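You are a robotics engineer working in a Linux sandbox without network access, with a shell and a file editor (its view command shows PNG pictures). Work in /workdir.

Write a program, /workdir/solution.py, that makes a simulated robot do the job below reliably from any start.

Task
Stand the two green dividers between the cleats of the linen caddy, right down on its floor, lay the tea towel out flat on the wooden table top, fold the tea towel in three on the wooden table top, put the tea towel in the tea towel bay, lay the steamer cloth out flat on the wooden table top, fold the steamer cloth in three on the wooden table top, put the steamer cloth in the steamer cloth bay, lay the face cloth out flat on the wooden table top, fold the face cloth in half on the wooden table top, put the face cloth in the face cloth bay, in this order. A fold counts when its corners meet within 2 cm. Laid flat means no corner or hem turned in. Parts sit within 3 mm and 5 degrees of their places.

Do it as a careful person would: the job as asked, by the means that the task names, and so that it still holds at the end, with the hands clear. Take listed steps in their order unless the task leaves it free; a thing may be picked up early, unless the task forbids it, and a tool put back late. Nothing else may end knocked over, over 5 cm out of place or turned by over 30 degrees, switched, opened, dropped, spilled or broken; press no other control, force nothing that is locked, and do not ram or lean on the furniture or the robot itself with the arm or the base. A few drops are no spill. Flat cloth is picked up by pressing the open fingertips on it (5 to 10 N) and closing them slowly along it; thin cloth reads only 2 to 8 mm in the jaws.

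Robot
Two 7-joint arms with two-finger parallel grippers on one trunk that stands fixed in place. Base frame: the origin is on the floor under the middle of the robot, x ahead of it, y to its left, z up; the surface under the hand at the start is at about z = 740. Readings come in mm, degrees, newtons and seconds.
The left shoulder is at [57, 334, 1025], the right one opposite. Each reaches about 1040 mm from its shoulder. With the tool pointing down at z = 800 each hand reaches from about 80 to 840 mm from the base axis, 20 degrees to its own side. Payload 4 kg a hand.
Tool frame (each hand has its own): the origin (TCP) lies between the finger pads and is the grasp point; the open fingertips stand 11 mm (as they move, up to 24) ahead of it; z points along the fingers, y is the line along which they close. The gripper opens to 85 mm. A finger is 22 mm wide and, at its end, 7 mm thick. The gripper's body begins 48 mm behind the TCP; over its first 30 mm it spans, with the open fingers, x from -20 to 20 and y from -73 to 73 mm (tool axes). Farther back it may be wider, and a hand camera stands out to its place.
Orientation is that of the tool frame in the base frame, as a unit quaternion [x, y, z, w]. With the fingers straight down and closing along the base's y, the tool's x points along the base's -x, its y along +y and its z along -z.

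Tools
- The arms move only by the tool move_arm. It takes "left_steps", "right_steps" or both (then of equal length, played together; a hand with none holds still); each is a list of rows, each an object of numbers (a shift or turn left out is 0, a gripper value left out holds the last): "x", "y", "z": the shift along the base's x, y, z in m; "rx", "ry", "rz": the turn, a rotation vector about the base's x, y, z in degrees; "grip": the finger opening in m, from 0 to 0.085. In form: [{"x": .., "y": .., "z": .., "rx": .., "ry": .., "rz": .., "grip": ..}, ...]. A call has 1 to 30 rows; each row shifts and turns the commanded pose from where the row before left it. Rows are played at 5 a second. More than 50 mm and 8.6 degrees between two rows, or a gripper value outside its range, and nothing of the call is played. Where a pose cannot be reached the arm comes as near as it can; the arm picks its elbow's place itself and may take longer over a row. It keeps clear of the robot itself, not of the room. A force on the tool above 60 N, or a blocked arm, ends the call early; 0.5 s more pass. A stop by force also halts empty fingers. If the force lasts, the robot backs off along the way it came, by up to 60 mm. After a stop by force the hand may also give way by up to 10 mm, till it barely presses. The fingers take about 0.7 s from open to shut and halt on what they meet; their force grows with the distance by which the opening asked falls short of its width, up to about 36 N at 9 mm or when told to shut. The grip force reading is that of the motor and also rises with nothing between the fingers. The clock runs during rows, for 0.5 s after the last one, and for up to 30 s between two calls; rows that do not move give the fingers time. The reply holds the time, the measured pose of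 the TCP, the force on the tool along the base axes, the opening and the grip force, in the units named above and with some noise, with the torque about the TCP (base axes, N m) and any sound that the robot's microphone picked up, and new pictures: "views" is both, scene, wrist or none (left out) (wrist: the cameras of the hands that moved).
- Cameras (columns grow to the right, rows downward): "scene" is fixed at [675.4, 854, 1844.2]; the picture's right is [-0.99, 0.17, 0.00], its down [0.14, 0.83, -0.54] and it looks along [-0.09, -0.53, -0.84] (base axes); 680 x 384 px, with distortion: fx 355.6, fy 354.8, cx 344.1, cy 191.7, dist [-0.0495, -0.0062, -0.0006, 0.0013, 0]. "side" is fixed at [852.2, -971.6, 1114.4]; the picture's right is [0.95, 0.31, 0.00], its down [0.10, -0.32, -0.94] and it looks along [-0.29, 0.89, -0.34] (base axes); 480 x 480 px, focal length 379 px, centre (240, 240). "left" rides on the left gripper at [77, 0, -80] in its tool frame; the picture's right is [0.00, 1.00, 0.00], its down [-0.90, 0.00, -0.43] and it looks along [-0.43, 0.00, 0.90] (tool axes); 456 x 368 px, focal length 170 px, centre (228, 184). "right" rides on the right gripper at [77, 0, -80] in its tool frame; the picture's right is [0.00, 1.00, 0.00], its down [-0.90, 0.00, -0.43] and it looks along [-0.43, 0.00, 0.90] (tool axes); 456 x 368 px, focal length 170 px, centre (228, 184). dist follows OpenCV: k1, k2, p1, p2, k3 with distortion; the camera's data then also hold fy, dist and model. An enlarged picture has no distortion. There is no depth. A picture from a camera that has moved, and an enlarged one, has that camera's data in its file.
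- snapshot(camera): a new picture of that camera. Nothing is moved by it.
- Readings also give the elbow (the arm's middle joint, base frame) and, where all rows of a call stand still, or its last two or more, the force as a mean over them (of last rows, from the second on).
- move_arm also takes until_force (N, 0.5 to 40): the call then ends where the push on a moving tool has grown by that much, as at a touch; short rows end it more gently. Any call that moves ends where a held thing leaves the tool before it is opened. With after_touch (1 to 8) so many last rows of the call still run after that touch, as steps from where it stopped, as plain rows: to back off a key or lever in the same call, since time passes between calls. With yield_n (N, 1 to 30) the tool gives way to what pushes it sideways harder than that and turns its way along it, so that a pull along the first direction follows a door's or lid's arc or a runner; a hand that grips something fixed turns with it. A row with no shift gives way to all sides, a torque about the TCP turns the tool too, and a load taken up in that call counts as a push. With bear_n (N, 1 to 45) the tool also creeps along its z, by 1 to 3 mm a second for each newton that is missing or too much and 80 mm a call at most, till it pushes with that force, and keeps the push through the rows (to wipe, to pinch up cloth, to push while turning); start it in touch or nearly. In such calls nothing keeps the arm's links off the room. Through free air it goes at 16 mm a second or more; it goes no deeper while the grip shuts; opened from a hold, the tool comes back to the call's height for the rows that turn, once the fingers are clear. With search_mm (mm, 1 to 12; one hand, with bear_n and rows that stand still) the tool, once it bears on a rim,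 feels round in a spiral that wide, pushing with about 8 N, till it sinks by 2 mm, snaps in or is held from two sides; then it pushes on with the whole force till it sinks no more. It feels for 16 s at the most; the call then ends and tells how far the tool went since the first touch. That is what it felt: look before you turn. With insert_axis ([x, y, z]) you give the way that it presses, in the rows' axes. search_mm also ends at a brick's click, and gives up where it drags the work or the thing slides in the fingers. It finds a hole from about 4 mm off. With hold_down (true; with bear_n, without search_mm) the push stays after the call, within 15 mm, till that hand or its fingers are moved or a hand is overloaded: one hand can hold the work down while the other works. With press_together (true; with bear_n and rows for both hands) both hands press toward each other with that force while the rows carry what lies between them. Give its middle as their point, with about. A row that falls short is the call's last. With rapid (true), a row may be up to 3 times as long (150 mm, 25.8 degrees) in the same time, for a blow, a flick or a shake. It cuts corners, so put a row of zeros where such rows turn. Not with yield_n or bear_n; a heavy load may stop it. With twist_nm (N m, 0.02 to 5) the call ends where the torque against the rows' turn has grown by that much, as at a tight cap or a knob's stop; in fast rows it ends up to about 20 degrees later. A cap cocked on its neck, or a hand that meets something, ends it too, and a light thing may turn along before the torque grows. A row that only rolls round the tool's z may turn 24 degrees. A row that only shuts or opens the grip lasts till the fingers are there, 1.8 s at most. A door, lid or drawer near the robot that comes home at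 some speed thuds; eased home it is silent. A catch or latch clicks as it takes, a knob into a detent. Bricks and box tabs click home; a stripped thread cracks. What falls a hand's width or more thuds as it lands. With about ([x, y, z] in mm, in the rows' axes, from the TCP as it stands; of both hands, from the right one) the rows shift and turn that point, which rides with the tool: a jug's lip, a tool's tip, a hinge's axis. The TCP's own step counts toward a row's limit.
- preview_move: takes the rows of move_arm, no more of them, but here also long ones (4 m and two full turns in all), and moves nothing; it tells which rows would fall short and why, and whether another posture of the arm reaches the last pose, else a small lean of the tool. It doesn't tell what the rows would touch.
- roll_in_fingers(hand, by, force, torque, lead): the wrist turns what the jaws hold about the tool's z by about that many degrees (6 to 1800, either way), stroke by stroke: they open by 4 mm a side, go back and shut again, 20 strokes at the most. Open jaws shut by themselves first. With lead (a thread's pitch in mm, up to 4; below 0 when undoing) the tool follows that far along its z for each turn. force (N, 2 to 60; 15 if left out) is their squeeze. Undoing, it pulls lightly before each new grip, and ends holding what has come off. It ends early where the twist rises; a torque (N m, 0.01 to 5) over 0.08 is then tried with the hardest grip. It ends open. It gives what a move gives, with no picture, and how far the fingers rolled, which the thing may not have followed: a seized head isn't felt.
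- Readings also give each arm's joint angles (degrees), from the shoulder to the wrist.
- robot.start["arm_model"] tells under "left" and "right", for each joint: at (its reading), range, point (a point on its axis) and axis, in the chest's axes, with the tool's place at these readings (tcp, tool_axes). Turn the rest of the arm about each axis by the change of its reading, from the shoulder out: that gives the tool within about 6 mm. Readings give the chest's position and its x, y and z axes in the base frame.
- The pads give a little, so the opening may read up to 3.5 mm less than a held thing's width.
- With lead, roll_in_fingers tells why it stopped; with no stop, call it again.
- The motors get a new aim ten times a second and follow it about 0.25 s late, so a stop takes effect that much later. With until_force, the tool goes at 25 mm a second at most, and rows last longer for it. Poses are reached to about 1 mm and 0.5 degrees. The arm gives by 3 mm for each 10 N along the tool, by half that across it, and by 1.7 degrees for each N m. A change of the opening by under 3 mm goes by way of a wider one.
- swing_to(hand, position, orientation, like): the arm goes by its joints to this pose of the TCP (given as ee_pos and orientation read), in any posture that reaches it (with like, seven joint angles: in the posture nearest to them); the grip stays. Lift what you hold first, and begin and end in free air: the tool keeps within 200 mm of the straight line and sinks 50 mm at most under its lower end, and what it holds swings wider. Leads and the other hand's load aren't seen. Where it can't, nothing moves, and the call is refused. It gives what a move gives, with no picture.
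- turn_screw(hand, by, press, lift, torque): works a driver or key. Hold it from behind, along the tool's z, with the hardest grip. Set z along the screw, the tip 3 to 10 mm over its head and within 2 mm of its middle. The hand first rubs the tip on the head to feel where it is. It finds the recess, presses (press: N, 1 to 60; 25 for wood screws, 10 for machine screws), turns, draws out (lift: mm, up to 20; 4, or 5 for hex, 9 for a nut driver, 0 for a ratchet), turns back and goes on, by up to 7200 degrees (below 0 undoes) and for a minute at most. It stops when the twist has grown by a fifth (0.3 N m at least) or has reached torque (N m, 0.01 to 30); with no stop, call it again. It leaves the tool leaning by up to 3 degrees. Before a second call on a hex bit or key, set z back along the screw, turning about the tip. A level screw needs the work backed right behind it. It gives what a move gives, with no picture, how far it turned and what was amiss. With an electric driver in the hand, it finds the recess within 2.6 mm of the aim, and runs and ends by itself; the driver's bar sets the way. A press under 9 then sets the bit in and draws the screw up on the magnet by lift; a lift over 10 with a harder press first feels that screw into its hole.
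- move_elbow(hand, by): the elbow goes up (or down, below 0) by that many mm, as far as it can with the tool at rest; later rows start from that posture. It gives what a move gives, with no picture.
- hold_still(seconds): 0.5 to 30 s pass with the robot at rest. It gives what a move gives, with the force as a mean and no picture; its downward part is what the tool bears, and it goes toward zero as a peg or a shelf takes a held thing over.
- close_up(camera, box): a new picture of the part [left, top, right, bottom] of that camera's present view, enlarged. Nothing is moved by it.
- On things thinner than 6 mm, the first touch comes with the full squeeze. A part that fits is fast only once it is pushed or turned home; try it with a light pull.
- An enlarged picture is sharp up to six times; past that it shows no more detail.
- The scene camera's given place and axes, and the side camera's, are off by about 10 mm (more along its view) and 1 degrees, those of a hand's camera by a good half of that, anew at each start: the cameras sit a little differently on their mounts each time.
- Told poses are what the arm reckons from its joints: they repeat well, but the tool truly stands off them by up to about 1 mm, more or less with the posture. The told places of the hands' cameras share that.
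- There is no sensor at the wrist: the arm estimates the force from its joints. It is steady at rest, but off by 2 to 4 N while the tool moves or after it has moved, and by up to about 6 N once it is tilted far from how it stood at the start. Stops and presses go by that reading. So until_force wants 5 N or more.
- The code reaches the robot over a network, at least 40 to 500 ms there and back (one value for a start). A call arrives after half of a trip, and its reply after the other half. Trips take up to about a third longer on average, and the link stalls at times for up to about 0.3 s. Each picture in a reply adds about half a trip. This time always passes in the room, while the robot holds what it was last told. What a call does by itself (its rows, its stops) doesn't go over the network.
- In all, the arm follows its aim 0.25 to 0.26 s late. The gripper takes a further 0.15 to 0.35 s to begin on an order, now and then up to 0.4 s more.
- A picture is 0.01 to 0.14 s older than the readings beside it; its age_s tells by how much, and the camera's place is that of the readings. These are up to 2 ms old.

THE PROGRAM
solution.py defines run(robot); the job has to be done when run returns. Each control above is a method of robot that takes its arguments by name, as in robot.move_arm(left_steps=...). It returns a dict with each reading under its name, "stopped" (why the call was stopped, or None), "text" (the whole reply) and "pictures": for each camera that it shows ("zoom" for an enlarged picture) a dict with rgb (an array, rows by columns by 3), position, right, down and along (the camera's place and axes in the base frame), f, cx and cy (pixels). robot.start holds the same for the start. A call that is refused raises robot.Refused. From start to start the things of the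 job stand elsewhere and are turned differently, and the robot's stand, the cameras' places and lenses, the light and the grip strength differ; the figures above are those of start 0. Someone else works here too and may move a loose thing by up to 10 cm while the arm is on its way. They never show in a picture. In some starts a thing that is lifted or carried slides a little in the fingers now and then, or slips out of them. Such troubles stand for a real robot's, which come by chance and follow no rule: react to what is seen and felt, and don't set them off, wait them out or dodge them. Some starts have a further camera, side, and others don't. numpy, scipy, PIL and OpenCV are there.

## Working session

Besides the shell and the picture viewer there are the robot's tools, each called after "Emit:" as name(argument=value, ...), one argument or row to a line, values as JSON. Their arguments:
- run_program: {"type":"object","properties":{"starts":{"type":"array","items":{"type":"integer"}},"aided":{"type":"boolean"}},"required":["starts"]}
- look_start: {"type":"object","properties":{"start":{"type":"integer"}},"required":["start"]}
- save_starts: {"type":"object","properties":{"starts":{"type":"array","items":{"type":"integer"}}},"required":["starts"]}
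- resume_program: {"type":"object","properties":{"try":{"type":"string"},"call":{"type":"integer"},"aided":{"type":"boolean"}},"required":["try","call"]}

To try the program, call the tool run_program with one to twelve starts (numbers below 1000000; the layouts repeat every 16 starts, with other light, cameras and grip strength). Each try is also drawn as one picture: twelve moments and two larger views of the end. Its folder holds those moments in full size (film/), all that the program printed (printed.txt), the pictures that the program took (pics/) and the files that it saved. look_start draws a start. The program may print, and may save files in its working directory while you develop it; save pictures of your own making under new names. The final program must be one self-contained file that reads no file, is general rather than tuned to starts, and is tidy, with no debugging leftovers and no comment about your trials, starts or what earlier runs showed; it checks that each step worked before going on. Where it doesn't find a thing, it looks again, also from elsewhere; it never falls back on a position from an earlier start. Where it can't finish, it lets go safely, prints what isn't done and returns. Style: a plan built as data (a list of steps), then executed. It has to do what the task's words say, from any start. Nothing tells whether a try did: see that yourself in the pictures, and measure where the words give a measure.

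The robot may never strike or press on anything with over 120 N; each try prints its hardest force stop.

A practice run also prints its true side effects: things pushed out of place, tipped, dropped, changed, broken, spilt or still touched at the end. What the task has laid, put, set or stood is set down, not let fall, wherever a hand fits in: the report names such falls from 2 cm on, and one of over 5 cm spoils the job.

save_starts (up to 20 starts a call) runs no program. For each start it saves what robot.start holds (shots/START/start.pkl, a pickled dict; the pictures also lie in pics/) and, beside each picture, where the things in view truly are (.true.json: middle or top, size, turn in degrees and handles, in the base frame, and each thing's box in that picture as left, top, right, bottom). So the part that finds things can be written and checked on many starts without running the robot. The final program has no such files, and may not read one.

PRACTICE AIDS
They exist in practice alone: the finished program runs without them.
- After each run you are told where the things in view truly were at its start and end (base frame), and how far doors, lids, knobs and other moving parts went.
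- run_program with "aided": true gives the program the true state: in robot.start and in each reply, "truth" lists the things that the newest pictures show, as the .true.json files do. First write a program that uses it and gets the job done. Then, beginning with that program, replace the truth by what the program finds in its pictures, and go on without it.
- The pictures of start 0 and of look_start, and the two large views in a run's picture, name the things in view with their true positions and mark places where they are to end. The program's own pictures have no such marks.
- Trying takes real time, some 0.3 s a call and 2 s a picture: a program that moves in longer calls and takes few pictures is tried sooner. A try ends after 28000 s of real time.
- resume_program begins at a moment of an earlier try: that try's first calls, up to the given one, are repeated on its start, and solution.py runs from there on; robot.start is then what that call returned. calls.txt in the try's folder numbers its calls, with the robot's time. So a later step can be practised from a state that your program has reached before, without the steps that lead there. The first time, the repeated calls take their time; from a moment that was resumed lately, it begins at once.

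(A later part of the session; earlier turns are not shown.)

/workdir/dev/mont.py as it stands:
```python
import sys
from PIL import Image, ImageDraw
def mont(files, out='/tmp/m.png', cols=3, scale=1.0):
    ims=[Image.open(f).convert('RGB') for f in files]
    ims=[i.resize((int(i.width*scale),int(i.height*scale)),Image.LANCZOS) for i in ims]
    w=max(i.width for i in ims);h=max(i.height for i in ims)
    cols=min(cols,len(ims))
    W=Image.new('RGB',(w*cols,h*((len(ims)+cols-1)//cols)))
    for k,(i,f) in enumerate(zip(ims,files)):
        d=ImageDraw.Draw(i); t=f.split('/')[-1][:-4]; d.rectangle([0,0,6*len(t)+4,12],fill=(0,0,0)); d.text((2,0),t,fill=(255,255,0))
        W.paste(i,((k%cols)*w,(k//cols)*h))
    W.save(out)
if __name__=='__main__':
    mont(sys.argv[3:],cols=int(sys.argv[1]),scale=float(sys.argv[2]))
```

Emit:
run_program(
  starts=[0,1,2,3,4,5,6,7,8,9,10,11],
  aided=true,
)

```text
start 0: the program ran to its end; ended at 347 s after 191 calls; force stops 0; side effects: none; picture: runs/017_start0/film.png
truly, at the start (base frame, mm): caddy divider middle [584.0, 6.0, 761.0], turned 3.0 degrees; caddy divider middle [542.0, -59.0, 761.0], turned -1.0 degrees; tea towel middle [402.0, 385.0, 756.0], its own corners [[360.0, 509.0, 759.0], [326.0, 453.0, 741.0], [536.0, 284.0, 741.0], [403.0, 390.0, 768.0]], 26% lying open; wooden table top top [651.0, 150.0, 740.0], turned -90.0 degrees; tea towel bay top [434.0, -260.0, 746.0], turned -90.0 degrees; steamer cloth middle [671.0, 411.0, 756.0], its own corners [[641.0, 472.0, 743.0], [671.0, 373.0, 741.0], [701.0, 314.0, 741.0], [711.0, 525.0, 741.0]], 32% lying open; steamer cloth bay top [588.0, -260.0, 746.0], turned -90.0 degrees; face cloth middle [764.0, 107.0, 757.0], its own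 corners [[705.0, 182.0, 743.0], [727.0, 60.0, 743.0], [847.0, 4.0, 743.0], [809.0, 192.0, 744.0]], 34% lying open; face cloth bay top [738.0, -260.0, 746.0], turned -90.0 degrees; linen caddy middle [584.0, -260.0, 762.0], turned -90.0 degrees
truly, at the end (base frame, mm): caddy divider middle [592.0, 32.0, 746.0], turned 4.0 degrees; caddy divider middle [542.0, -59.0, 761.0], turned -1.0 degrees; tea towel middle [577.0, 110.0, 749.0], its own corners [[795.0, 87.0, 749.0], [594.0, 89.0, 758.0], [356.0, 73.0, 741.0], [549.0, 72.0, 741.0]], 40% lying open; wooden table top top [651.0, 150.0, 740.0], turned -90.0 degrees; tea towel bay top [434.0, -260.0, 746.0], turned -90.0 degrees; steamer cloth middle [673.0, 410.0, 755.0], its own corners [[641.0, 472.0, 743.0], [671.0, 373.0, 741.0], [715.0, 308.0, 741.0], [710.0, 526.0, 741.0]], 34% lying open; steamer cloth bay top [588.0, -260.0, 746.0], turned -90.0 degrees; face cloth middle [594.0, 650.0, 753.0], its own corners [[744.0, 612.0, 743.0], [563.0, 675.0, 743.0], [437.0, 620.0, 743.0], [633.0, 632.0, 742.0]], 43% lying open; face cloth bay top [738.0, -260.0, 746.0], turned -90.0 degrees; linen caddy middle [584.0, -260.0, 762.0], turned -90.0 degrees; orange t-shirt middle [455.0, -644.0, 777.0], its own corners (two of the hem, then the upper outer ends) [[385.0, -646.0, 747.0], [446.0, -647.0, 746.0], [485.0, -741.0, 746.0], [398.0, -566.0, 751.0]], the middle of its top edge [540.0, -643.0, 748.0], 19% lying open
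truly, parts that move: hob four zone key slides from 0 (shut) to 2 (open) mm: -0 at the start, -0 to -0 on the way, -0 at the end; hob three zone key slides from 0 (shut) to 2 (open) mm: -0 at the start, -0 to -0 on the way, -0 at the end; hob two zone key slides from 0 (shut) to 2 (open) mm: -0 at the start, -0 to -0 on the way, -0 at the end
[False, False, False] 10

start 1: the program ran to its end; ended at 326 s after 199 calls; force stops 0; side effects: none; picture: runs/017_start1/film.png
truly, at the start (base frame, mm): caddy divider middle [426.0, 251.0, 761.0], turned -7.0 degrees; caddy divider middle [562.0, 132.0, 761.0], turned 7.0 degrees; tea towel middle [367.0, 515.0, 755.0], its own corners [[320.0, 645.0, 767.0], [302.0, 588.0, 742.0], [484.0, 471.0, 741.0], [397.0, 474.0, 757.0]], 25% lying open; wooden table top top [601.0, 300.0, 740.0], turned -90.0 degrees; tea towel bay top [384.0, -110.0, 746.0], turned -90.0 degrees; steamer cloth middle [616.0, 584.0, 759.0], its own corners [[567.0, 629.0, 741.0], [621.0, 532.0, 741.0], [577.0, 552.0, 796.0], [621.0, 700.0, 741.0]], 25% lying open; steamer cloth bay top [538.0, -110.0, 746.0], turned -90.0 degrees; face cloth middle [761.0, 302.0, 759.0], its own corners [[675.0, 337.0, 743.0], [718.0, 263.0, 744.0], [882.0, 239.0, 743.0], [752.0, 400.0, 745.0]], 37% lying open; face cloth bay top [688.0, -110.0, 746.0], turned -90.0 degrees; orange t-shirt middle [607.0, -513.0, 778.0], its own corners (two of the hem, then the upper outer ends) [[591.0, -556.0, 746.0], [594.0, -490.0, 746.0], [590.0, -423.0, 746.0], [646.0, -571.0, 746.0]], the middle of its top edge [611.0, -476.0, 793.0], 18% lying open; washing basket middle [503.0, -505.0, 777.0], turned -90.0 degrees; orange t-shirt middle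 [405.0, -494.0, 777.0], its own corners (two of the hem, then the upper outer ends) [[335.0, -496.0, 747.0], [396.0, -497.0, 746.0], [435.0, -591.0, 746.0], [348.0, -416.0, 751.0]], the middle of its top edge [490.0, -493.0, 748.0], 19% lying open; linen caddy middle [534.0, -110.0, 762.0], turned -90.0 degrees
truly, at the end (base frame, mm): caddy divider middle [430.0, 271.0, 761.0], turned -12.0 degrees; caddy divider middle [563.0, 132.0, 767.0], turned 6.0 degrees; tea towel middle [370.0, 514.0, 753.0], its own corners [[320.0, 645.0, 767.0], [302.0, 588.0, 742.0], [495.0, 461.0, 743.0], [405.0, 471.0, 752.0]], 27% lying open; wooden table top top [601.0, 300.0, 740.0], turned -90.0 degrees; tea towel bay top [452.0, 88.0, 746.0], turned -109.0 degrees; steamer cloth middle [488.0, 440.0, 747.0], its own corners [[598.0, 576.0, 747.0], [365.0, 539.0, 767.0], [378.0, 300.0, 741.0], [621.0, 338.0, 741.0]], 92% lying open; steamer cloth bay top [597.0, 38.0, 746.0], turned -109.0 degrees; face cloth middle [761.0, 302.0, 759.0], its own corners [[675.0, 337.0, 743.0], [718.0, 263.0, 744.0], [882.0, 239.0, 743.0], [752.0, 400.0, 745.0]], 37% lying open; face cloth bay top [739.0, -11.0, 746.0], turned -109.0 degrees; linen caddy middle [594.0, 39.0, 762.0], turned -109.0 degrees
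[False, False, True, False] 11

start 2: the program ran to its end; ended at 231 s after 141 calls; force stops 1, the hardest at 60 N; side effects: none; picture: runs/017_start2/film.png
truly, at the start (base frame, mm): caddy divider middle [420.0, 173.0, 761.0], turned 34.0 degrees; caddy divider middle [408.0, 49.0, 761.0], turned 4.0 degrees; tea towel middle [320.0, 447.0, 756.0], its own corners [[240.0, 563.0, 764.0], [222.0, 504.0, 741.0], [462.0, 391.0, 741.0], [444.0, 418.0, 741.0]], 27% lying open; wooden table top top [551.0, 250.0, 740.0], turned -90.0 degrees; tea towel bay top [335.0, -160.0, 746.0], turned -90.0 degrees; steamer cloth middle [621.0, 489.0, 755.0], its own corners [[607.0, 542.0, 741.0], [587.0, 441.0, 748.0], [626.0, 411.0, 748.0], [686.0, 595.0, 741.0]], 32% lying open; steamer cloth bay top [488.0, -160.0, 746.0], turned -90.0 degrees; face cloth middle [654.0, 217.0, 760.0], its own corners [[579.0, 281.0, 743.0], [602.0, 180.0, 743.0], [777.0, 137.0, 743.0], [698.0, 306.0, 744.0]], 34% lying open; face cloth bay top [638.0, -160.0, 746.0], turned -90.0 degrees; linen caddy middle [485.0, -160.0, 762.0], turned -90.0 degrees
truly, at the end (base frame, mm): caddy divider middle [435.0, 177.0, 746.0], turned 41.0 degrees; caddy divider middle [408.0, 49.0, 761.0], turned 4.0 degrees; tea towel middle [320.0, 447.0, 756.0], its own corners [[240.0, 563.0, 764.0], [222.0, 504.0, 741.0], [462.0, 391.0, 741.0], [444.0, 418.0, 741.0]], 27% lying open; wooden table top top [551.0, 250.0, 740.0], turned -90.0 degrees; tea towel bay top [335.0, -160.0, 746.0], turned -90.0 degrees; steamer cloth middle [621.0, 489.0, 755.0], its own corners [[607.0, 542.0, 741.0], [587.0, 441.0, 748.0], [626.0, 411.0, 748.0], [686.0, 595.0, 741.0]],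 32% lying open; steamer cloth bay top [488.0, -160.0, 746.0], turned -90.0 degrees; face cloth middle [431.0, 172.0, 752.0], its own corners [[515.0, 69.0, 789.0], [568.0, 258.0, 756.0], [340.0, 311.0, 748.0], [400.0, 96.0, 745.0]], 76% lying open; face cloth bay top [638.0, -160.0, 746.0], turned -90.0 degrees; linen caddy middle [485.0, -160.0, 762.0], turned -90.0 degrees; orange t-shirt middle [557.0, -563.0, 778.0], its own corners (two of the hem, then the upper outer ends) [[541.0, -606.0, 746.0], [544.0, -540.0, 746.0], [540.0, -473.0, 746.0], [596.0, -621.0, 746.0]], the middle of its top edge [561.0, -526.0, 793.0], 18% lying open
[False, False, False] 6

start 3: the program ran to its end; ended at 668 s after 365 calls; force stops 0; side effects: none; picture: runs/017_start3/film.png
truly, at the start (base frame, mm): caddy divider middle [476.0, 71.0, 761.0], turned 150.0 degrees; caddy divider middle [514.0, -41.0, 761.0], turned 2.0 degrees; tea towel middle [415.0, 406.0, 758.0], its own corners [[346.0, 520.0, 757.0], [331.0, 460.0, 741.0], [543.0, 317.0, 741.0], [433.0, 394.0, 783.0]], 24% lying open; wooden table top top [651.0, 150.0, 740.0], turned -90.0 degrees; tea towel bay top [435.0, -260.0, 746.0], turned -90.0 degrees; steamer cloth middle [718.0, 440.0, 759.0], its own corners [[654.0, 492.0, 741.0], [718.0, 381.0, 741.0], [682.0, 395.0, 765.0], [717.0, 546.0, 741.0]], 25% lying open; steamer cloth bay top [588.0, -260.0, 746.0], turned -90.0 degrees; face cloth middle [782.0, 155.0, 759.0], its own corners [[708.0, 220.0, 743.0], [729.0, 123.0, 743.0], [881.0, 51.0, 743.0], [809.0, 252.0, 744.0]], 38% lying open; face cloth bay top [738.0, -260.0, 746.0], turned -90.0 degrees; orange t-shirt middle [455.0, -644.0, 777.0], its own corners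 (two of the hem, then the upper outer ends) [[385.0, -646.0, 747.0], [446.0, -647.0, 746.0], [485.0, -741.0, 746.0], [398.0, -565.0, 751.0]], the middle of its top edge [541.0, -643.0, 748.0], 19% lying open; washing basket middle [553.0, -655.0, 777.0], turned -90.0 degrees; orange t-shirt middle [657.0, -663.0, 778.0], its own corners (two of the hem, then the upper outer ends) [[641.0, -706.0, 746.0], [644.0, -640.0, 746.0], [640.0, -573.0, 746.0], [696.0, -721.0, 746.0]], the middle of its top edge [661.0, -626.0, 793.0], 18% lying open; linen caddy middle [585.0, -260.0, 762.0], turned -90.0 degrees
truly, at the end (base frame, mm): caddy divider middle [500.0, 84.0, 746.0], turned 139.0 degrees; caddy divider middle [514.0, -64.0, 746.0], turned 3.0 degrees; tea towel middle [541.0, 83.0, 745.0], its own corners [[357.0, -48.0, 749.0], [348.0, 201.0, 741.0], [725.0, 212.0, 750.0], [726.0, -27.0, 741.0]], 97% lying open; wooden table top top [651.0, 150.0, 740.0], turned -90.0 degrees; tea towel bay top [434.0, -260.0, 746.0], turned -90.0 degrees; steamer cloth middle [718.0, 440.0, 759.0], its own corners [[654.0, 492.0, 741.0], [718.0, 381.0, 741.0], [682.0, 395.0, 765.0], [717.0, 546.0, 741.0]], 25% lying open; steamer cloth bay top [588.0, -260.0, 746.0], turned -90.0 degrees; face cloth middle [537.0, 635.0, 749.0], its own corners [[371.0, 584.0, 743.0], [591.0, 649.0, 743.0], [709.0, 631.0, 762.0], [491.0, 722.0, 743.0]], 51% lying open; face cloth bay top [738.0, -260.0, 746.0], turned -90.0 degrees; linen caddy middle [584.0, -260.0, 762.0], turned -90.0 degrees; orange t-shirt middle [455.0, -644.0, 777.0], its own corners (two of the hem, then the upper outer ends) [[385.0, -646.0, 747.0], [446.0, -647.0, 746.0], [485.0, -741.0, 746.0], [398.0, -565.0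, 751.0]], the middle of its top edge [541.0, -643.0, 748.0], 19% lying open
truly, parts that move: hob four zone key slides from 0 (shut) to 2 (open) mm: -0 at the start, -0 to -0 on the way, -0 at the end; hob three zone key slides from 0 (shut) to 2 (open) mm: -0 at the start, -0 to -0 on the way, -0 at the end; hob two zone key slides from 0 (shut) to 2 (open) mm: -0 at the start, -0 to -0 on the way, -0 at the end
[False, False, False] 28

start 4: the program ran to its end; ended at 358 s after 206 calls; force stops 1, the hardest at 60 N; side effects: none; picture: runs/017_start4/film.png
truly, at the start (base frame, mm): caddy divider middle [580.0, 105.0, 761.0], turned 67.0 degrees; caddy divider middle [509.0, -76.0, 761.0], turned 1.0 degrees; tea towel middle [465.0, 367.0, 755.0], its own corners [[434.0, 487.0, 753.0], [397.0, 436.0, 743.0], [597.0, 297.0, 741.0], [467.0, 351.0, 744.0]], 25% lying open; wooden table top top [651.0, 150.0, 740.0], turned -90.0 degrees; tea towel bay top [434.0, -260.0, 746.0], turned -90.0 degrees; steamer cloth middle [714.0, 398.0, 761.0], its own corners [[652.0, 428.0, 741.0], [705.0, 347.0, 741.0], [689.0, 361.0, 795.0], [735.0, 491.0, 741.0]], 22% lying open; steamer cloth bay top [588.0, -260.0, 746.0], turned -90.0 degrees; face cloth middle [828.0, 183.0, 759.0], its own corners [[763.0, 253.0, 743.0], [771.0, 155.0, 744.0], [916.0, 70.0, 743.0], [868.0, 277.0, 745.0]], 38% lying open; face cloth bay top [738.0, -260.0, 746.0], turned -90.0 degrees; orange t-shirt middle [455.0, -644.0, 777.0], its own corners (two of the hem, then the upper outer ends) [[385.0, -646.0, 747.0], [446.0, -647.0, 746.0], [485.0, -741.0, 746.0], [398.0, -566.0, 751.0]], the middle of its top edge [540.0, -643.0, 748.0], 19% lying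 open; washing basket middle [553.0, -655.0, 777.0], turned -90.0 degrees; orange t-shirt middle [657.0, -663.0, 778.0], its own corners (two of the hem, then the upper outer ends) [[641.0, -706.0, 746.0], [644.0, -640.0, 746.0], [640.0, -573.0, 746.0], [696.0, -721.0, 746.0]], the middle of its top edge [661.0, -626.0, 793.0], 18% lying open
truly, at the end (base frame, mm): caddy divider middle [602.0, 96.0, 746.0], turned 67.0 degrees; caddy divider middle [509.0, -76.0, 761.0], turned 1.0 degrees; tea towel middle [465.0, 367.0, 755.0], its own corners [[434.0, 487.0, 753.0], [397.0, 436.0, 743.0], [597.0, 297.0, 741.0], [467.0, 351.0, 744.0]], 25% lying open; wooden table top top [651.0, 150.0, 740.0], turned -90.0 degrees; tea towel bay top [434.0, -260.0, 746.0], turned -90.0 degrees; steamer cloth middle [474.0, 82.0, 747.0], its own corners [[343.0, 48.0, 741.0], [572.0, 149.0, 741.0], [605.0, 102.0, 756.0], [397.0, 81.0, 750.0]], 36% lying open; steamer cloth bay top [588.0, -260.0, 746.0], turned -90.0 degrees; face cloth middle [578.0, 654.0, 751.0], its own corners [[659.0, 630.0, 743.0], [494.0, 712.0, 743.0], [426.0, 598.0, 743.0], [626.0, 605.0, 745.0]], 53% lying open; face cloth bay top [738.0, -260.0, 746.0], turned -90.0 degrees; linen caddy middle [584.0, -260.0, 762.0], turned -90.0 degrees; orange t-shirt middle [455.0, -644.0, 777.0], its own corners (two of the hem, then the upper outer ends) [[385.0, -646.0, 747.0], [446.0, -647.0, 746.0], [485.0, -741.0, 746.0], [398.0, -566.0, 751.0]], the middle of its top edge [540.0, -643.0, 748.0], 19% lying open; washing basket middle [553.0, -655.0, 777.0], turned -90.0 degrees
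[False, False, False] 6

start 5: the program ran to its end; ended at 182 s after 110 calls; force stops 0; side effects: none; picture: runs/017_start5/film.png
truly, at the start (base frame, mm): caddy divider middle [547.0, 46.0, 761.0], turned -5.0 degrees; caddy divider middle [498.0, -22.0, 761.0], turned -3.0 degrees; tea towel middle [363.0, 430.0, 756.0], its own corners [[322.0, 560.0, 759.0], [284.0, 508.0, 744.0], [470.0, 331.0, 748.0], [470.0, 354.0, 741.0]], 26% lying open; wooden table top top [601.0, 200.0, 740.0], turned -90.0 degrees; tea towel bay top [384.0, -210.0, 746.0], turned -90.0 degrees; steamer cloth middle [640.0, 528.0, 758.0], its own corners [[587.0, 549.0, 741.0], [645.0, 464.0, 741.0], [691.0, 495.0, 741.0], [610.0, 642.0, 741.0]], 29% lying open; steamer cloth bay top [538.0, -210.0, 746.0], turned -90.0 degrees; face cloth middle [668.0, 241.0, 757.0], its own corners [[565.0, 260.0, 743.0], [632.0, 195.0, 751.0], [805.0, 211.0, 743.0], [634.0, 334.0, 744.0]], 39% lying open; face cloth bay top [688.0, -210.0, 746.0], turned -90.0 degrees; linen caddy middle [534.0, -210.0, 762.0], turned -90.0 degrees
truly, at the end (base frame, mm): caddy divider middle [547.0, 46.0, 761.0], turned -5.0 degrees; caddy divider middle [498.0, -22.0, 761.0], turned -3.0 degrees; tea towel middle [363.0, 430.0, 756.0], its own corners [[322.0, 560.0, 759.0], [284.0, 508.0, 744.0], [470.0, 331.0, 748.0], [470.0, 354.0, 741.0]], 26% lying open; wooden table top top [601.0, 200.0, 740.0], turned -90.0 degrees; tea towel bay top [384.0, -210.0, 746.0], turned -90.0 degrees; steamer cloth middle [640.0, 528.0, 758.0], its own corners [[587.0, 549.0, 741.0], [645.0, 464.0, 741.0], [691.0, 495.0, 741.0], [610.0, 642.0, 741.0]], 29% lying open; steamer cloth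 bay top [538.0, -210.0, 746.0], turned -90.0 degrees; face cloth middle [668.0, 241.0, 757.0], its own corners [[565.0, 260.0, 743.0], [632.0, 195.0, 751.0], [805.0, 211.0, 743.0], [634.0, 334.0, 744.0]], 39% lying open; face cloth bay top [688.0, -210.0, 746.0], turned -90.0 degrees; linen caddy middle [534.0, -210.0, 762.0], turned -90.0 degrees; orange t-shirt middle [607.0, -613.0, 778.0], its own corners (two of the hem, then the upper outer ends) [[591.0, -656.0, 746.0], [594.0, -590.0, 746.0], [590.0, -523.0, 746.0], [646.0, -671.0, 746.0]], the middle of its top edge [611.0, -576.0, 793.0], 18% lying open
[False, False, False] 4

start 6: the program ran to its end; ended at 213 s after 133 calls; force stops 0; side effects: none; picture: runs/017_start6/film.png
truly, at the start (base frame, mm): caddy divider middle [638.0, 50.0, 761.0], turned 29.0 degrees; caddy divider middle [594.0, -53.0, 761.0], turned 1.0 degrees; tea towel middle [397.0, 398.0, 758.0], its own corners [[362.0, 526.0, 764.0], [331.0, 481.0, 742.0], [524.0, 283.0, 741.0], [468.0, 286.0, 745.0]], 23% lying open; wooden table top top [651.0, 150.0, 740.0], turned -90.0 degrees; tea towel bay top [435.0, -260.0, 746.0], turned -90.0 degrees; steamer cloth middle [640.0, 405.0, 754.0], its own corners [[609.0, 462.0, 743.0], [598.0, 364.0, 744.0], [661.0, 293.0, 741.0], [700.0, 517.0, 741.0]], 36% lying open; steamer cloth bay top [588.0, -260.0, 746.0], turned -90.0 degrees; face cloth middle [801.0, 165.0, 759.0], its own corners [[695.0, 177.0, 743.0], [785.0, 100.0, 748.0], [938.0, 113.0, 745.0], [796.0, 268.0, 744.0]], 38% lying open; face cloth bay top [738.0, -260.0, 746.0], turned -90.0 degrees; linen caddy middle [585.0, -260.0, 762.0], turned -90.0 degrees
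truly, at the end (base frame, mm): caddy divider middle [753.0, -197.0, 767.0], turned 57.0 degrees; caddy divider middle [582.0, -47.0, 777.0], turned 4.0 degrees; tea towel middle [552.0, 122.0, 752.0], its own corners [[369.0, 109.0, 750.0], [491.0, 140.0, 741.0], [773.0, 105.0, 744.0], [630.0, 105.0, 741.0]], 31% lying open; wooden table top top [651.0, 150.0, 740.0], turned -90.0 degrees; tea towel bay top [569.0, -78.0, 746.0], turned -123.0 degrees; steamer cloth middle [640.0, 405.0, 753.0], its own corners [[609.0, 462.0, 743.0], [598.0, 364.0, 744.0], [660.0, 294.0, 741.0], [700.0, 517.0, 741.0]], 36% lying open; steamer cloth bay top [698.0, -161.0, 746.0], turned -123.0 degrees; face cloth middle [583.0, 652.0, 751.0], its own corners [[707.0, 597.0, 743.0], [568.0, 667.0, 743.0], [449.0, 760.0, 751.0], [567.0, 570.0, 743.0]], 45% lying open; face cloth bay top [824.0, -243.0, 746.0], turned -123.0 degrees; linen caddy middle [695.0, -160.0, 762.0], turned -123.0 degrees; orange t-shirt middle [455.0, -644.0, 777.0], its own corners (two of the hem, then the upper outer ends) [[385.0, -646.0, 747.0], [446.0, -647.0, 746.0], [485.0, -741.0, 746.0], [398.0, -565.0, 751.0]], the middle of its top edge [541.0, -643.0, 748.0], 19% lying open
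[True, False, False] 3

start 7: the program ran to its end; ended at 160 s after 94 calls; force stops 0; side effects: none; picture: runs/017_start7/film.png
truly, at the start (base frame, mm): caddy divider middle [504.0, 109.0, 761.0], turned -173.0 degrees; caddy divider middle [558.0, -17.0, 761.0], turned -5.0 degrees; tea towel middle [406.0, 363.0, 757.0], its own corners [[392.0, 504.0, 767.0], [369.0, 453.0, 741.0], [503.0, 223.0, 741.0], [414.0, 363.0, 771.0]], 26% lying open; wooden table top top [651.0, 150.0, 740.0], turned -90.0 degrees; tea towel bay top [434.0, -260.0, 746.0], turned -90.0 degrees; steamer cloth middle [706.0, 446.0, 756.0], its own corners [[651.0, 488.0, 741.0], [715.0, 391.0, 741.0], [674.0, 430.0, 771.0], [670.0, 555.0, 741.0]], 26% lying open; steamer cloth bay top [588.0, -260.0, 746.0], turned -90.0 degrees; face cloth middle [773.0, 215.0, 759.0], its own corners [[691.0, 268.0, 743.0], [725.0, 174.0, 743.0], [896.0, 134.0, 743.0], [789.0, 313.0, 744.0]], 38% lying open; face cloth bay top [738.0, -260.0, 746.0], turned -90.0 degrees; linen caddy middle [584.0, -260.0, 762.0], turned -90.0 degrees
truly, at the end (base frame, mm): caddy divider middle [513.0, 170.0, 761.0], turned 163.0 degrees; caddy divider middle [559.0, -21.0, 767.0], turned -5.0 degrees; tea towel middle [406.0, 363.0, 757.0], its own corners [[392.0, 504.0, 767.0], [369.0, 453.0, 741.0], [503.0, 223.0, 741.0], [414.0, 363.0, 771.0]], 26% lying open; wooden table top top [651.0, 150.0, 740.0], turned -90.0 degrees; tea towel bay top [349.0, 37.0, 746.0], turned -117.0 degrees; steamer cloth middle [706.0, 446.0, 756.0], its own corners [[651.0, 488.0, 741.0], [715.0, 391.0, 741.0], [674.0, 430.0, 771.0], [670.0, 555.0, 741.0]], 26% lying open; steamer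 cloth bay top [485.0, -33.0, 746.0], turned -117.0 degrees; face cloth middle [775.0, 216.0, 757.0], its own corners [[695.0, 269.0, 743.0], [726.0, 173.0, 745.0], [896.0, 133.0, 743.0], [786.0, 313.0, 744.0]], 38% lying open; face cloth bay top [619.0, -101.0, 746.0], turned -117.0 degrees; linen caddy middle [482.0, -32.0, 762.0], turned -117.0 degrees; orange t-shirt middle [455.0, -644.0, 777.0], its own corners (two of the hem, then the upper outer ends) [[385.0, -646.0, 747.0], [446.0, -647.0, 746.0], [485.0, -741.0, 746.0], [398.0, -566.0, 751.0]], the middle of its top edge [540.0, -643.0, 748.0], 19% lying open; washing basket middle [553.0, -655.0, 777.0], turned -90.0 degrees; orange t-shirt middle [657.0, -663.0, 778.0], its own corners (two of the hem, then the upper outer ends) [[641.0, -706.0, 746.0], [644.0, -640.0, 746.0], [640.0, -573.0, 746.0], [696.0, -721.0, 746.0]], the middle of its top edge [661.0, -626.0, 793.0], 18% lying open
FAIL Trouble('the fingers missed the face cloth')

start 8: the program ran to its end; ended at 261 s after 127 calls; force stops 0; side effects: none; picture: runs/017_start8/film.png
truly, at the start (base frame, mm): caddy divider middle [606.0, 52.0, 761.0], turned 1.0 degrees; caddy divider middle [589.0, -37.0, 761.0], turned -17.0 degrees; tea towel middle [465.0, 367.0, 755.0], its own corners [[434.0, 487.0, 753.0], [397.0, 436.0, 743.0], [597.0, 297.0, 741.0], [467.0, 351.0, 744.0]], 25% lying open; wooden table top top [651.0, 150.0, 740.0], turned -90.0 degrees; tea towel bay top [434.0, -260.0, 746.0], turned -90.0 degrees; steamer cloth middle [713.0, 391.0, 757.0], its own corners [[665.0, 445.0, 742.0], [687.0, 337.0, 741.0], [752.0, 311.0, 741.0], [760.0, 499.0, 741.0]], 31% lying open; steamer cloth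 bay top [588.0, -260.0, 746.0], turned -90.0 degrees; face cloth middle [757.0, 186.0, 759.0], its own corners [[681.0, 234.0, 745.0], [717.0, 137.0, 743.0], [886.0, 116.0, 743.0], [769.0, 284.0, 744.0]], 36% lying open; face cloth bay top [738.0, -260.0, 746.0], turned -90.0 degrees; linen caddy middle [584.0, -260.0, 762.0], turned -90.0 degrees
truly, at the end (base frame, mm): caddy divider middle [606.0, 52.0, 761.0], turned 1.0 degrees; caddy divider middle [589.0, -37.0, 761.0], turned -17.0 degrees; tea towel middle [465.0, 367.0, 755.0], its own corners [[434.0, 487.0, 753.0], [397.0, 436.0, 743.0], [597.0, 297.0, 741.0], [467.0, 351.0, 744.0]], 25% lying open; wooden table top top [651.0, 150.0, 740.0], turned -90.0 degrees; tea towel bay top [434.0, -260.0, 746.0], turned -90.0 degrees; steamer cloth middle [713.0, 391.0, 757.0], its own corners [[665.0, 445.0, 742.0], [687.0, 337.0, 741.0], [752.0, 311.0, 741.0], [760.0, 499.0, 741.0]], 31% lying open; steamer cloth bay top [588.0, -260.0, 746.0], turned -90.0 degrees; face cloth middle [522.0, 89.0, 758.0], its own corners [[471.0, 190.0, 747.0], [402.0, 7.0, 746.0], [493.0, 180.0, 754.0], [691.0, 94.0, 750.0]], 45% lying open; face cloth bay top [738.0, -260.0, 746.0], turned -90.0 degrees; linen caddy middle [584.0, -260.0, 762.0], turned -90.0 degrees; orange t-shirt middle [657.0, -663.0, 778.0], its own corners (two of the hem, then the upper outer ends) [[641.0, -706.0, 746.0], [644.0, -640.0, 746.0], [640.0, -573.0, 746.0], [696.0, -721.0, 746.0]], the middle of its top edge [661.0, -626.0, 793.0], 18% lying open
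[False, False, False] 5

start 9: the program ran to its end; ended at 285 s after 170 calls; force stops 0; side effects: none; picture: runs/017_start9/film.png
truly, at the start (base frame, mm): caddy divider middle [559.0, 160.0, 761.0], turned -16.0 degrees; caddy divider middle [578.0, 41.0, 761.0], turned 4.0 degrees; tea towel middle [430.0, 497.0, 758.0], its own corners [[405.0, 617.0, 760.0], [377.0, 571.0, 742.0], [530.0, 399.0, 745.0], [433.0, 499.0, 793.0]], 25% lying open; wooden table top top [651.0, 250.0, 740.0], turned -90.0 degrees; tea towel bay top [434.0, -160.0, 746.0], turned -90.0 degrees; steamer cloth middle [719.0, 465.0, 755.0], its own corners [[681.0, 523.0, 742.0], [717.0, 411.0, 741.0], [740.0, 363.0, 741.0], [762.0, 576.0, 741.0]], 32% lying open; steamer cloth bay top [588.0, -160.0, 746.0], turned -90.0 degrees; face cloth middle [773.0, 246.0, 759.0], its own corners [[694.0, 297.0, 743.0], [725.0, 207.0, 743.0], [896.0, 167.0, 743.0], [783.0, 345.0, 744.0]], 38% lying open; face cloth bay top [738.0, -160.0, 746.0], turned -90.0 degrees; linen caddy middle [584.0, -160.0, 762.0], turned -90.0 degrees
truly, at the end (base frame, mm): caddy divider middle [560.0, 162.0, 761.0], turned -15.0 degrees; caddy divider middle [578.0, 41.0, 761.0], turned 4.0 degrees; tea towel middle [623.0, 210.0, 755.0], its own corners [[554.0, 212.0, 752.0], [763.0, 183.0, 741.0], [561.0, 169.0, 782.0], [474.0, 300.0, 741.0]], 35% lying open; wooden table top top [651.0, 250.0, 740.0], turned -90.0 degrees; tea towel bay top [434.0, -160.0, 746.0], turned -90.0 degrees; steamer cloth middle [719.0, 465.0, 755.0], its own corners [[681.0, 523.0, 742.0], [717.0, 411.0, 741.0], [740.0, 363.0, 741.0], [762.0, 576.0, 741.0]], 32% lying open; steamer cloth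 bay top [588.0, -160.0, 746.0], turned -90.0 degrees; face cloth middle [586.0, 747.0, 748.0], its own corners [[730.0, 689.0, 759.0], [546.0, 713.0, 743.0], [444.0, 848.0, 763.0], [583.0, 654.0, 755.0]], 51% lying open; face cloth bay top [738.0, -160.0, 746.0], turned -90.0 degrees; linen caddy middle [584.0, -160.0, 762.0], turned -90.0 degrees; orange t-shirt middle [455.0, -544.0, 777.0], its own corners (two of the hem, then the upper outer ends) [[385.0, -546.0, 747.0], [446.0, -547.0, 746.0], [485.0, -641.0, 746.0], [398.0, -466.0, 751.0]], the middle of its top edge [540.0, -543.0, 748.0], 19% lying open
[False, False, False] 7

start 10: the program ran to its end; ended at 156 s after 88 calls; force stops 0; side effects: none; picture: runs/017_start10/film.png
truly, at the start (base frame, mm): caddy divider middle [467.0, 26.0, 761.0], turned 18.0 degrees; caddy divider middle [410.0, -64.0, 761.0], turned -6.0 degrees; tea towel middle [318.0, 371.0, 755.0], its own corners [[253.0, 483.0, 766.0], [230.0, 434.0, 744.0], [435.0, 281.0, 741.0], [345.0, 349.0, 761.0]], 27% lying open; wooden table top top [551.0, 150.0, 740.0], turned -90.0 degrees; tea towel bay top [334.0, -260.0, 746.0], turned -90.0 degrees; steamer cloth middle [620.0, 392.0, 762.0], its own corners [[565.0, 442.0, 742.0], [616.0, 334.0, 741.0], [595.0, 338.0, 757.0], [650.0, 480.0, 741.0]], 21% lying open; steamer cloth bay top [488.0, -260.0, 746.0], turned -90.0 degrees; face cloth middle [649.0, 131.0, 758.0], its own corners [[563.0, 165.0, 743.0], [611.0, 76.0, 745.0], [784.0, 76.0, 743.0], [652.0, 231.0, 744.0]], 38% lying open; face cloth bay top [638.0, -260.0, 746.0], turned -90.0 degrees; linen caddy middle [484.0, -260.0, 762.0], turned -90.0 degrees
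truly, at the end (base frame, mm): caddy divider middle [472.0, 27.0, 787.0], turned 18.0 degrees; caddy divider middle [567.0, 228.0, 746.0], turned -63.0 degrees; tea towel middle [329.0, 399.0, 757.0], its own corners [[249.0, 482.0, 766.0], [230.0, 434.0, 744.0], [457.0, 434.0, 741.0], [373.0, 385.0, 764.0]], 26% lying open; wooden table top top [551.0, 150.0, 740.0], turned -90.0 degrees; tea towel bay top [360.0, 235.0, 746.0], turned -153.0 degrees; steamer cloth middle [620.0, 392.0, 762.0], its own corners [[565.0, 442.0, 742.0], [616.0, 334.0, 741.0], [595.0, 338.0, 757.0], [650.0, 480.0, 741.0]], 21% lying open; steamer cloth bay top [430.0, 99.0, 746.0], turned -153.0 degrees; face cloth middle [678.0, 160.0, 759.0], its own corners [[617.0, 222.0, 753.0], [643.0, 132.0, 751.0], [794.0, 63.0, 743.0], [680.0, 259.0, 744.0]], 39% lying open; face cloth bay top [498.0, -35.0, 746.0], turned -153.0 degrees; linen caddy middle [428.0, 102.0, 762.0], turned -153.0 degrees; orange t-shirt middle [355.0, -644.0, 777.0], its own corners (two of the hem, then the upper outer ends) [[285.0, -646.0, 747.0], [346.0, -647.0, 746.0], [385.0, -741.0, 746.0], [298.0, -566.0, 751.0]], the middle of its top edge [440.0, -643.0, 748.0], 19% lying open; washing basket middle [453.0, -655.0, 777.0], turned -90.0 degrees; orange t-shirt middle [557.0, -663.0, 778.0], its own corners (two of the hem, then the upper outer ends) [[541.0, -706.0, 746.0], [544.0, -640.0, 746.0], [540.0, -573.0, 746.0], [596.0, -721.0, 746.0]], the middle of its top edge [561.0, -626.0, 793.0], 18% lying open
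FAIL Trouble('the arm did not get there: out of reach')

start 11: the program ran to its end; ended at 215 s after 137 calls; force stops 0; side effects: none; picture: runs/017_start11/film.png
truly, at the start (base frame, mm): caddy divider middle [557.0, 190.0, 761.0], turned 170.0 degrees; caddy divider middle [445.0, 60.0, 761.0], turned -4.0 degrees; tea towel middle [313.0, 431.0, 757.0], its own corners [[309.0, 552.0, 759.0], [256.0, 518.0, 743.0], [401.0, 314.0, 741.0], [330.0, 435.0, 781.0]], 24% lying open; wooden table top top [551.0, 250.0, 740.0], turned -90.0 degrees; tea towel bay top [334.0, -160.0, 746.0], turned -90.0 degrees; steamer cloth middle [615.0, 507.0, 759.0], its own corners [[549.0, 548.0, 741.0], [629.0, 462.0, 741.0], [576.0, 481.0, 763.0], [584.0, 613.0, 741.0]], 25% lying open; steamer cloth bay top [488.0, -160.0, 746.0], turned -90.0 degrees; face cloth middle [657.0, 286.0, 759.0], its own corners [[581.0, 334.0, 745.0], [617.0, 237.0, 743.0], [786.0, 216.0, 743.0], [669.0, 384.0, 744.0]], 36% lying open; face cloth bay top [638.0, -160.0, 746.0], turned -90.0 degrees; linen caddy middle [484.0, -160.0, 762.0], turned -90.0 degrees
truly, at the end (base frame, mm): caddy divider middle [557.0, 190.0, 761.0], turned 170.0 degrees; caddy divider middle [445.0, 60.0, 761.0], turned -4.0 degrees; tea towel middle [314.0, 430.0, 756.0], its own corners [[309.0, 552.0, 759.0], [256.0, 518.0, 743.0], [396.0, 317.0, 743.0], [330.0, 432.0, 780.0]], 25% lying open; wooden table top top [551.0, 250.0, 740.0], turned -90.0 degrees; tea towel bay top [334.0, -160.0, 746.0], turned -90.0 degrees; steamer cloth middle [615.0, 507.0, 759.0], its own corners [[549.0, 548.0, 741.0], [629.0, 462.0, 741.0], [576.0, 481.0, 763.0], [584.0, 613.0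, 741.0]], 25% lying open; steamer cloth bay top [488.0, -160.0, 746.0], turned -90.0 degrees; face cloth middle [657.0, 286.0, 759.0], its own corners [[581.0, 334.0, 745.0], [617.0, 237.0, 743.0], [786.0, 216.0, 743.0], [669.0, 384.0, 744.0]], 36% lying open; face cloth bay top [638.0, -160.0, 746.0], turned -90.0 degrees; linen caddy middle [484.0, -160.0, 762.0], turned -90.0 degrees; orange t-shirt middle [557.0, -563.0, 778.0], its own corners (two of the hem, then the upper outer ends) [[541.0, -606.0, 746.0], [544.0, -540.0, 746.0], [540.0, -473.0, 746.0], [596.0, -621.0, 746.0]], the middle of its top edge [561.0, -526.0, 793.0], 18% lying open
[False, False, False] 4
```

```bash
cd /workdir; for k in 0 1 2 3 4 5 6 7 8 9 10 11; do echo "== $k"; grep -E "^(TROUBLE|DONE|UNDONE)" runs/017_start$k/log.txt | cut -c1-90 | sed 's/TROUBLE //; s/the //g' | tr '\n' '|'; echo; done
```

```text
== 0
far divider has been moved|far divider has been moved|far divider has been moved|near divider has been moved|near divider has been moved|near divider has been moved|lay_flat arm did not get there: out of reach|lay_flat arm did not get there: out of reach|lay_flat arm did not get there: out of reach|lay_flat arm did not get there: stopped in row 9 (left hand): arm was bloc|
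== 1
far divider did not go down between cleats|far fingers missed divider|far no place to look from|near no place to look from|near no place to look from|near no place to look from|DONE lay_flat|fold steamer cloth has been moved|fold steamer cloth has been moved|fold steamer cloth has been moved|fold steamer cloth has been moved|
== 2
far divider has been moved|far divider has been moved|far divider has been moved|near divider has been moved|near divider has been moved|near divider has been moved|lay_flat arm did not get there: out of reach|lay_flat arm did not get there: out of reach|lay_flat arm did not get there: out of reach|lay_flat arm did not get there: out of reach|
== 3
far divider has been moved|far divider has been moved|far divider has been moved|near divider has been moved|near divider has been moved|near divider has been moved|lay_flat fingers missed tea towel|lay_flat arm did not get there: out of reach|lay_flat arm did not get there: out of reach|lay_flat arm did not get there: out of reach|
== 4
far no loose divider is to be found|far no loose divider is to be found|far no loose divider is to be found|near no loose divider is to be found|near no loose divider is to be found|near no loose divider is to be found|lay_flat fingers missed steamer cloth|UNDONE lay_flat cloth could not be carried: it slipped or was out of reach|
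== 5
far divider has been moved|far divider has been moved|far divider has been moved|near divider has been moved|near divider has been moved|near divider has been moved|lay_flat arm did not get there: stopped in row 17 (left hand): arm was blo|lay_flat arm did not get there: out of reach|lay_flat arm did not get there: out of reach|lay_flat arm did not get there: out of reach|
== 6
DONE far|near divider did not go down between cleats|near caddy is not to be found|near caddy is not to be found|lay_flat arm did not get there: out of reach|UNDONE lay_flat cloth could not be carried: it slipped or was out of reach|
== 7
far divider did not go down between cleats|far caddy is not to be found|far caddy is not to be found|near caddy is not to be found|near caddy is not to be found|near caddy is not to be found|
== 8
far divider has been moved|far divider has been moved|far divider has been moved|near divider has been moved|near divider has been moved|near divider has been moved|lay_flat arm did not get there: out of reach|lay_flat arm did not get there: out of reach|lay_flat arm did not get there: out of reach|lay_flat arm did not get there: out of reach|
== 9
far divider has been moved|far divider has been moved|far divider has been moved|near divider has been moved|near divider has been moved|near divider has been moved|lay_flat fingers missed tea towel|lay_flat fingers missed tea towel|lay_flat arm did not get there: out of reach|lay_flat arm did not get there: out of reach|
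== 10
far divider did not go down between cleats|far caddy is not to be found|far caddy is not to be found|near caddy is not to be found|near caddy is not to be found|near caddy is not to be found|
== 11
far divider has been moved|far divider has been moved|far divider has been moved|near divider has been moved|near divider has been moved|near divider has been moved|lay_flat fingers missed tea towel|lay_flat fingers missed tea towel|lay_flat fingers missed tea towel|lay_flat fingers missed tea towel|
```

```bash
cd /workdir; grep -n -m1 "TROUBLE" runs/017_start1/log.txt; sed -n 14,62p runs/017_start1/log.txt | cut -c1-170 | sed 's/ j\[.*//'
```

```text
40:TROUBLE far the divider did not go down between the cleats
  #27 t=50.0 real=142 move_arm 4  R [562.4, 132.7, 817.7] F[-0.1, 2.5, 1.3] o26.1/0
  #28 t=51.0 real=145 move_arm 2  R [562.7, 132.5, 813.5] F[-1.0, 1.9, 1.6] o26.1/0
  #29 t=52.0 real=147 move_arm 2  R [561.9, 132.4, 814.8] F[-0.4, 2.0, 1.2] o26.1/0
  #30 t=53.0 real=151 move_arm 2  R [561.5, 132.8, 814.0] F[-0.9, 2.1, 1.8] o26.1/0
  #32 t=55.2 real=156 move_arm 6 {'until_force': 7} R [562.5, 132.5, 787.3] F[0.7, 0.8, 0.6] o26.1/0
  #33 t=56.2 real=159 move_arm 2  R [562.2, 133.4, 788.9] F[0.7, 0.0, 0.3] o26.1/0
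  #34 t=57.2 real=161 move_arm 2  R [561.8, 132.2, 787.8] F[0.8, 0.2, -0.3] o26.1/0
  #35 t=58.8 real=166 move_arm 2  R [561.7, 132.2, 787.8] F[0.7, 0.7, 0.4] o12.0/45
  #36 t=62.0 real=176 move_arm 13  R [604.3, -113.3, 844.9] F[-0.1, 0.6, -1.7] o12.0/45
  #37 t=63.0 real=179 move_arm 2  R [603.7, -112.0, 843.9] F[0.3, -0.1, -2.0] o12.0/44
  #38 t=64.0 real=183 move_arm 2  R [603.5, -112.1, 845.3] F[0.5, 0.1, -2.2] o12.0/45
  #39 t=65.2 real=187 move_arm 3 {'until_force': 12} R [603.4, -112.0, 833.0] F[-0.4, -0.3, 0.9] o12.0/45
  #40 t=66.2 real=190 move_arm 2 {'until_force': 12} R [603.3, -107.4, 832.1] F[-1.4, -2.2, 1.2] o12.0/45
  #41 t=67.0 real=193 move_arm 1 {'until_force': 12} R [603.2, -107.1, 832.6] F[-0.8, -2.5, 1.4] o12.0/44
  #42 t=68.6 real=197 move_arm 1 {'until_force': 12} R [603.8, -107.5, 831.2] F[0.4, -1.0, 2.3] o12.0/45
  #43 t=69.6 real=200 move_arm 2 {'until_force': 12} R [604.2, -108.0, 825.1] F[-0.2, -1.1, 4.7] o12.0/45
  #44 t=70.8 real=204 move_arm 3 {'until_force': 12} R [590.9, -107.5, 818.2] F[4.4, 2.2, 0.2] o15.3/44
  #45 t=71.9 real=206 move_arm 2 {'until_force': 12} R [590.5, -106.9, 815.3] F[0.0, 2.6, 9.5] o15.6/45
  #46 t=72.9 real=209 move_arm 2 {'until_force': 12} R [590.0, -107.3, 815.1] F[6.4, 3.5, 12.2] o15.6/44
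  #47 t=73.9 real=212 move_arm 2 {'until_force': 12} R [587.9, -107.7, 814.9] F[8.9, 3.4, 16.2] o15.9/44
  #48 t=75.1 real=216 move_arm 3 {'until_force': 12} R [586.7, -108.6, 810.2] F[-1.5, -1.9, -5.3] o13.5/44
     STOP stopped in row 3 (right hand): the force on the tool changed by as much as was asked; the commanded pose now l
  #49 t=78.5 real=227 move_arm 14  R [563.8, 134.3, 809.5] F[-1.9, -1.3, 2.4] o12.0/44
  #50 t=80.3 real=231 move_arm 5 {'until_force': 7} R [563.9, 132.9, 794.7] F[-0.6, -1.4, -1.0] o12.0/45
     STOP stopped in row 5 (right hand): the force on the tool changed by as much as was asked; the commanded pose now l
  #51 t=83.3 real=239 move_arm 3  R [562.9, 133.6, 864.2] F[1.6, 0.9, -0.4] o30.0/0
TROUBLE far the divider did not go down between the cleats
  #52 t=86.3 real=246 move_arm 12  R [534.4, -175.5, 991.2] F[1.3, 1.3, 0.4] o85.2/0
  #55 t=91.3 real=259 move_arm 14  R [591.1, 245.3, 1057.7] F[-0.8, 0.3, -0.5] o85.2/0
  #57 t=94.1 real=267 move_arm 6  R [489.5, 280.8, 946.2] F[0.4, 0.5, 0.6] o85.2/0
  #59 t=95.8 real=272 move_arm 4  R [445.1, 278.3, 949.4] F[-0.9, 1.2, -0.1] o85.2/0
  #61 t=97.4 real=277 move_arm 4  R [396.2, 288.5, 949.0] F[0.1, 1.7, 0.4] o85.2/0
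  #63 t=99.1 real=282 move_arm 4  R [429.5, 281.7, 948.6] F[-0.4, -0.1, 0.2] o85.2/0
  #66 t=101.4 real=288 move_arm 4  R [430.9, 270.0, 817.6] F[-0.2, 0.9, 0.2] o26.1/0
  #67 t=102.4 real=291 move_arm 2  R [431.1, 270.1, 813.9] F[-0.1, 0.9, 0.0] o26.1/0
  #69 t=104.1 real=295 move_arm 6 {'until_force': 7} R [430.7, 270.2, 808.8] F[0.5, 0.6, 0.4] o26.4/0
     STOP stopped in row 4 (right hand): the force on the tool changed by as much as was asked; the commanded pose now l
  #70 t=105.3 real=299 move_arm 3  R [430.6, 269.3, 867.7] F[-0.3, 1.3, 0.3] o26.1/0
TROUBLE far the fingers missed the divider
  #71 t=109.1 real=306 move_arm 16  R [591.8, -34.3, 989.7] F[-0.2, 1.0, 0.1] o85.2/0
  #74 t=113.3 real=319 move_arm 14  R [617.5, 260.4, 1057.1] F[-1.9, 1.0, 0.3] o85.2/0
TROUBLE far no place to look from
  #76 t=116.9 real=327 move_arm 14  R [595.1, -25.7, 990.3] F[1.3, 0.1, 1.0] o85.2/0
  #79 t=121.1 real=341 move_arm 14  R [619.0, 260.3, 1057.1] F[-0.9, 0.0, 0.8] o85.2/0
TROUBLE near no place to look from
  #81 t=124.7 real=350 move_arm 14  R [595.4, -25.6, 990.2] F[1.5, 1.0, 1.7] o85.2/0
  #84 t=128.9 real=361 move_arm 14  R [618.4, 260.8, 1057.2] F[-0.3, 0.6, 1.5] o85.2/0
TROUBLE near no place to look from
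  #86 t=132.5 real=369 move_arm 14  R [594.5, -27.1, 989.0] F[0.0, 0.8, 0.6] o85.2/0
```

```bash
cd /workdir; ls runs/017_start5/pics | grep png | head -40 | tr '\n' ' '; sed -n 1,16p runs/017_start5/log.txt | cut -c1-150 | sed 's/ j\[.*//'; cat runs/017_start5/calls.txt | sed -n 18,34p | cut -c1-100
```

```text
000_left.png 000_right.png 000_scene.png 000_side.png 005_left.png 006_right.png 008_left.png 009_right.png 012_left.png 013_right.png 015_left.png 016_right.png 023_right.png 024_right.png 026_right.png 029_right.png 030_zoom.png 033_right.png 036_right.png 037_right.png 039_right.png 042_right.png 043_zoom.png 047_right.png 049_right.png 050_right.png 053_right.png 055_right.png 056_zoom.png 060_right.png 062_right.png 064_right.png 066_right.png 069_right.png 070_zoom.png 073_right.png 076_right.png 077_right.png 079_right.png 082_right.png   #1 t=8.9 real=22 swing_to 0  L [520.3, 400.3, 1130.3] F[-0.5, 0.2, -0.8] o85.2/0
  #2 t=17.3 real=42 swing_to 0  R [520.0, -250.5, 1129.9] F[-0.9, 0.2, -0.6] o85.2/0
  #5 t=21.5 real=54 move_arm 12  L [562.4, 445.0, 972.1] F[0.1, 1.2, -1.4] o85.2/0
  #8 t=25.6 real=65 move_arm 12  L [429.9, 436.5, 934.9] F[-0.4, -0.6, 0.8] o85.2/0
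  #11 t=29.3 real=74 move_arm 12  L [613.7, 428.6, 953.0] F[-0.1, 0.2, -0.2] o85.2/0
  #14 t=32.6 real=84 move_arm 7  L [597.2, 391.7, 786.2] F[1.4, -1.1, -0.8] o0.0/27
  #15 t=34.8 real=89 move_arm 11 {'until_force': 7} L [597.9, 391.9, 764.1] F[1.3, 0.0, 1.2] o0.0/27
     STOP stopped in row 7 (left hand): the force on the tool changed by as much as was asked; the commanded pose now li
  #16 t=36.3 real=93 move_arm 4  L [597.6, 392.8, 936.3] F[0.6, 0.8, -1.4] o0.0/26
  #17 t=43.9 real=112 move_arm 22  R [536.6, -267.6, 990.1] F[0.2, 0.2, -1.4] o85.2/0
  #20 t=48.7 real=128 move_arm 14  R [522.1, 91.2, 1065.6] F[-0.4, -0.1, -3.6] o85.2/0
  #22 t=51.0 real=134 move_arm 6  R [539.2, 45.9, 950.3] F[-1.1, 1.9, -0.8] o85.2/0
  #25 t=53.7 real=142 move_arm 4  R [547.0, 45.7, 818.3] F[-1.5, -0.2, -1.8] o26.0/0
  #26 t=54.8 real=145 move_arm 2  R [547.3, 45.8, 814.3] F[-0.8, -0.1, -1.7] o26.0/0
TROUBLE far the divider has been moved
  #28 t=58.6 real=157 move_arm 14  R [533.2, -275.1, 990.3] F[-0.2, -0.3, -1.1] o85.2/0
18 44.2 s snapshot
19 44.9 s snapshot
20 48.7 s move_arm
21 48.9 s snapshot
22 51.0 s move_arm
23 51.2 s snapshot
24 51.6 s close_up
25 53.7 s move_arm
26 54.8 s move_arm
27 55.0 s snapshot
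28 58.6 s move_arm
29 58.8 s snapshot
30 59.5 s snapshot
31 63.4 s move_arm
32 63.6 s snapshot
33 65.7 s move_arm
34 65.9 s snapshot
```

```bash
cd /workdir; R=runs/017_start5/pics; python3 dev/mont.py 3 1 $R/029_right.png $R/030_zoom.png $R/033_right.png
```

```text
(no output)
```

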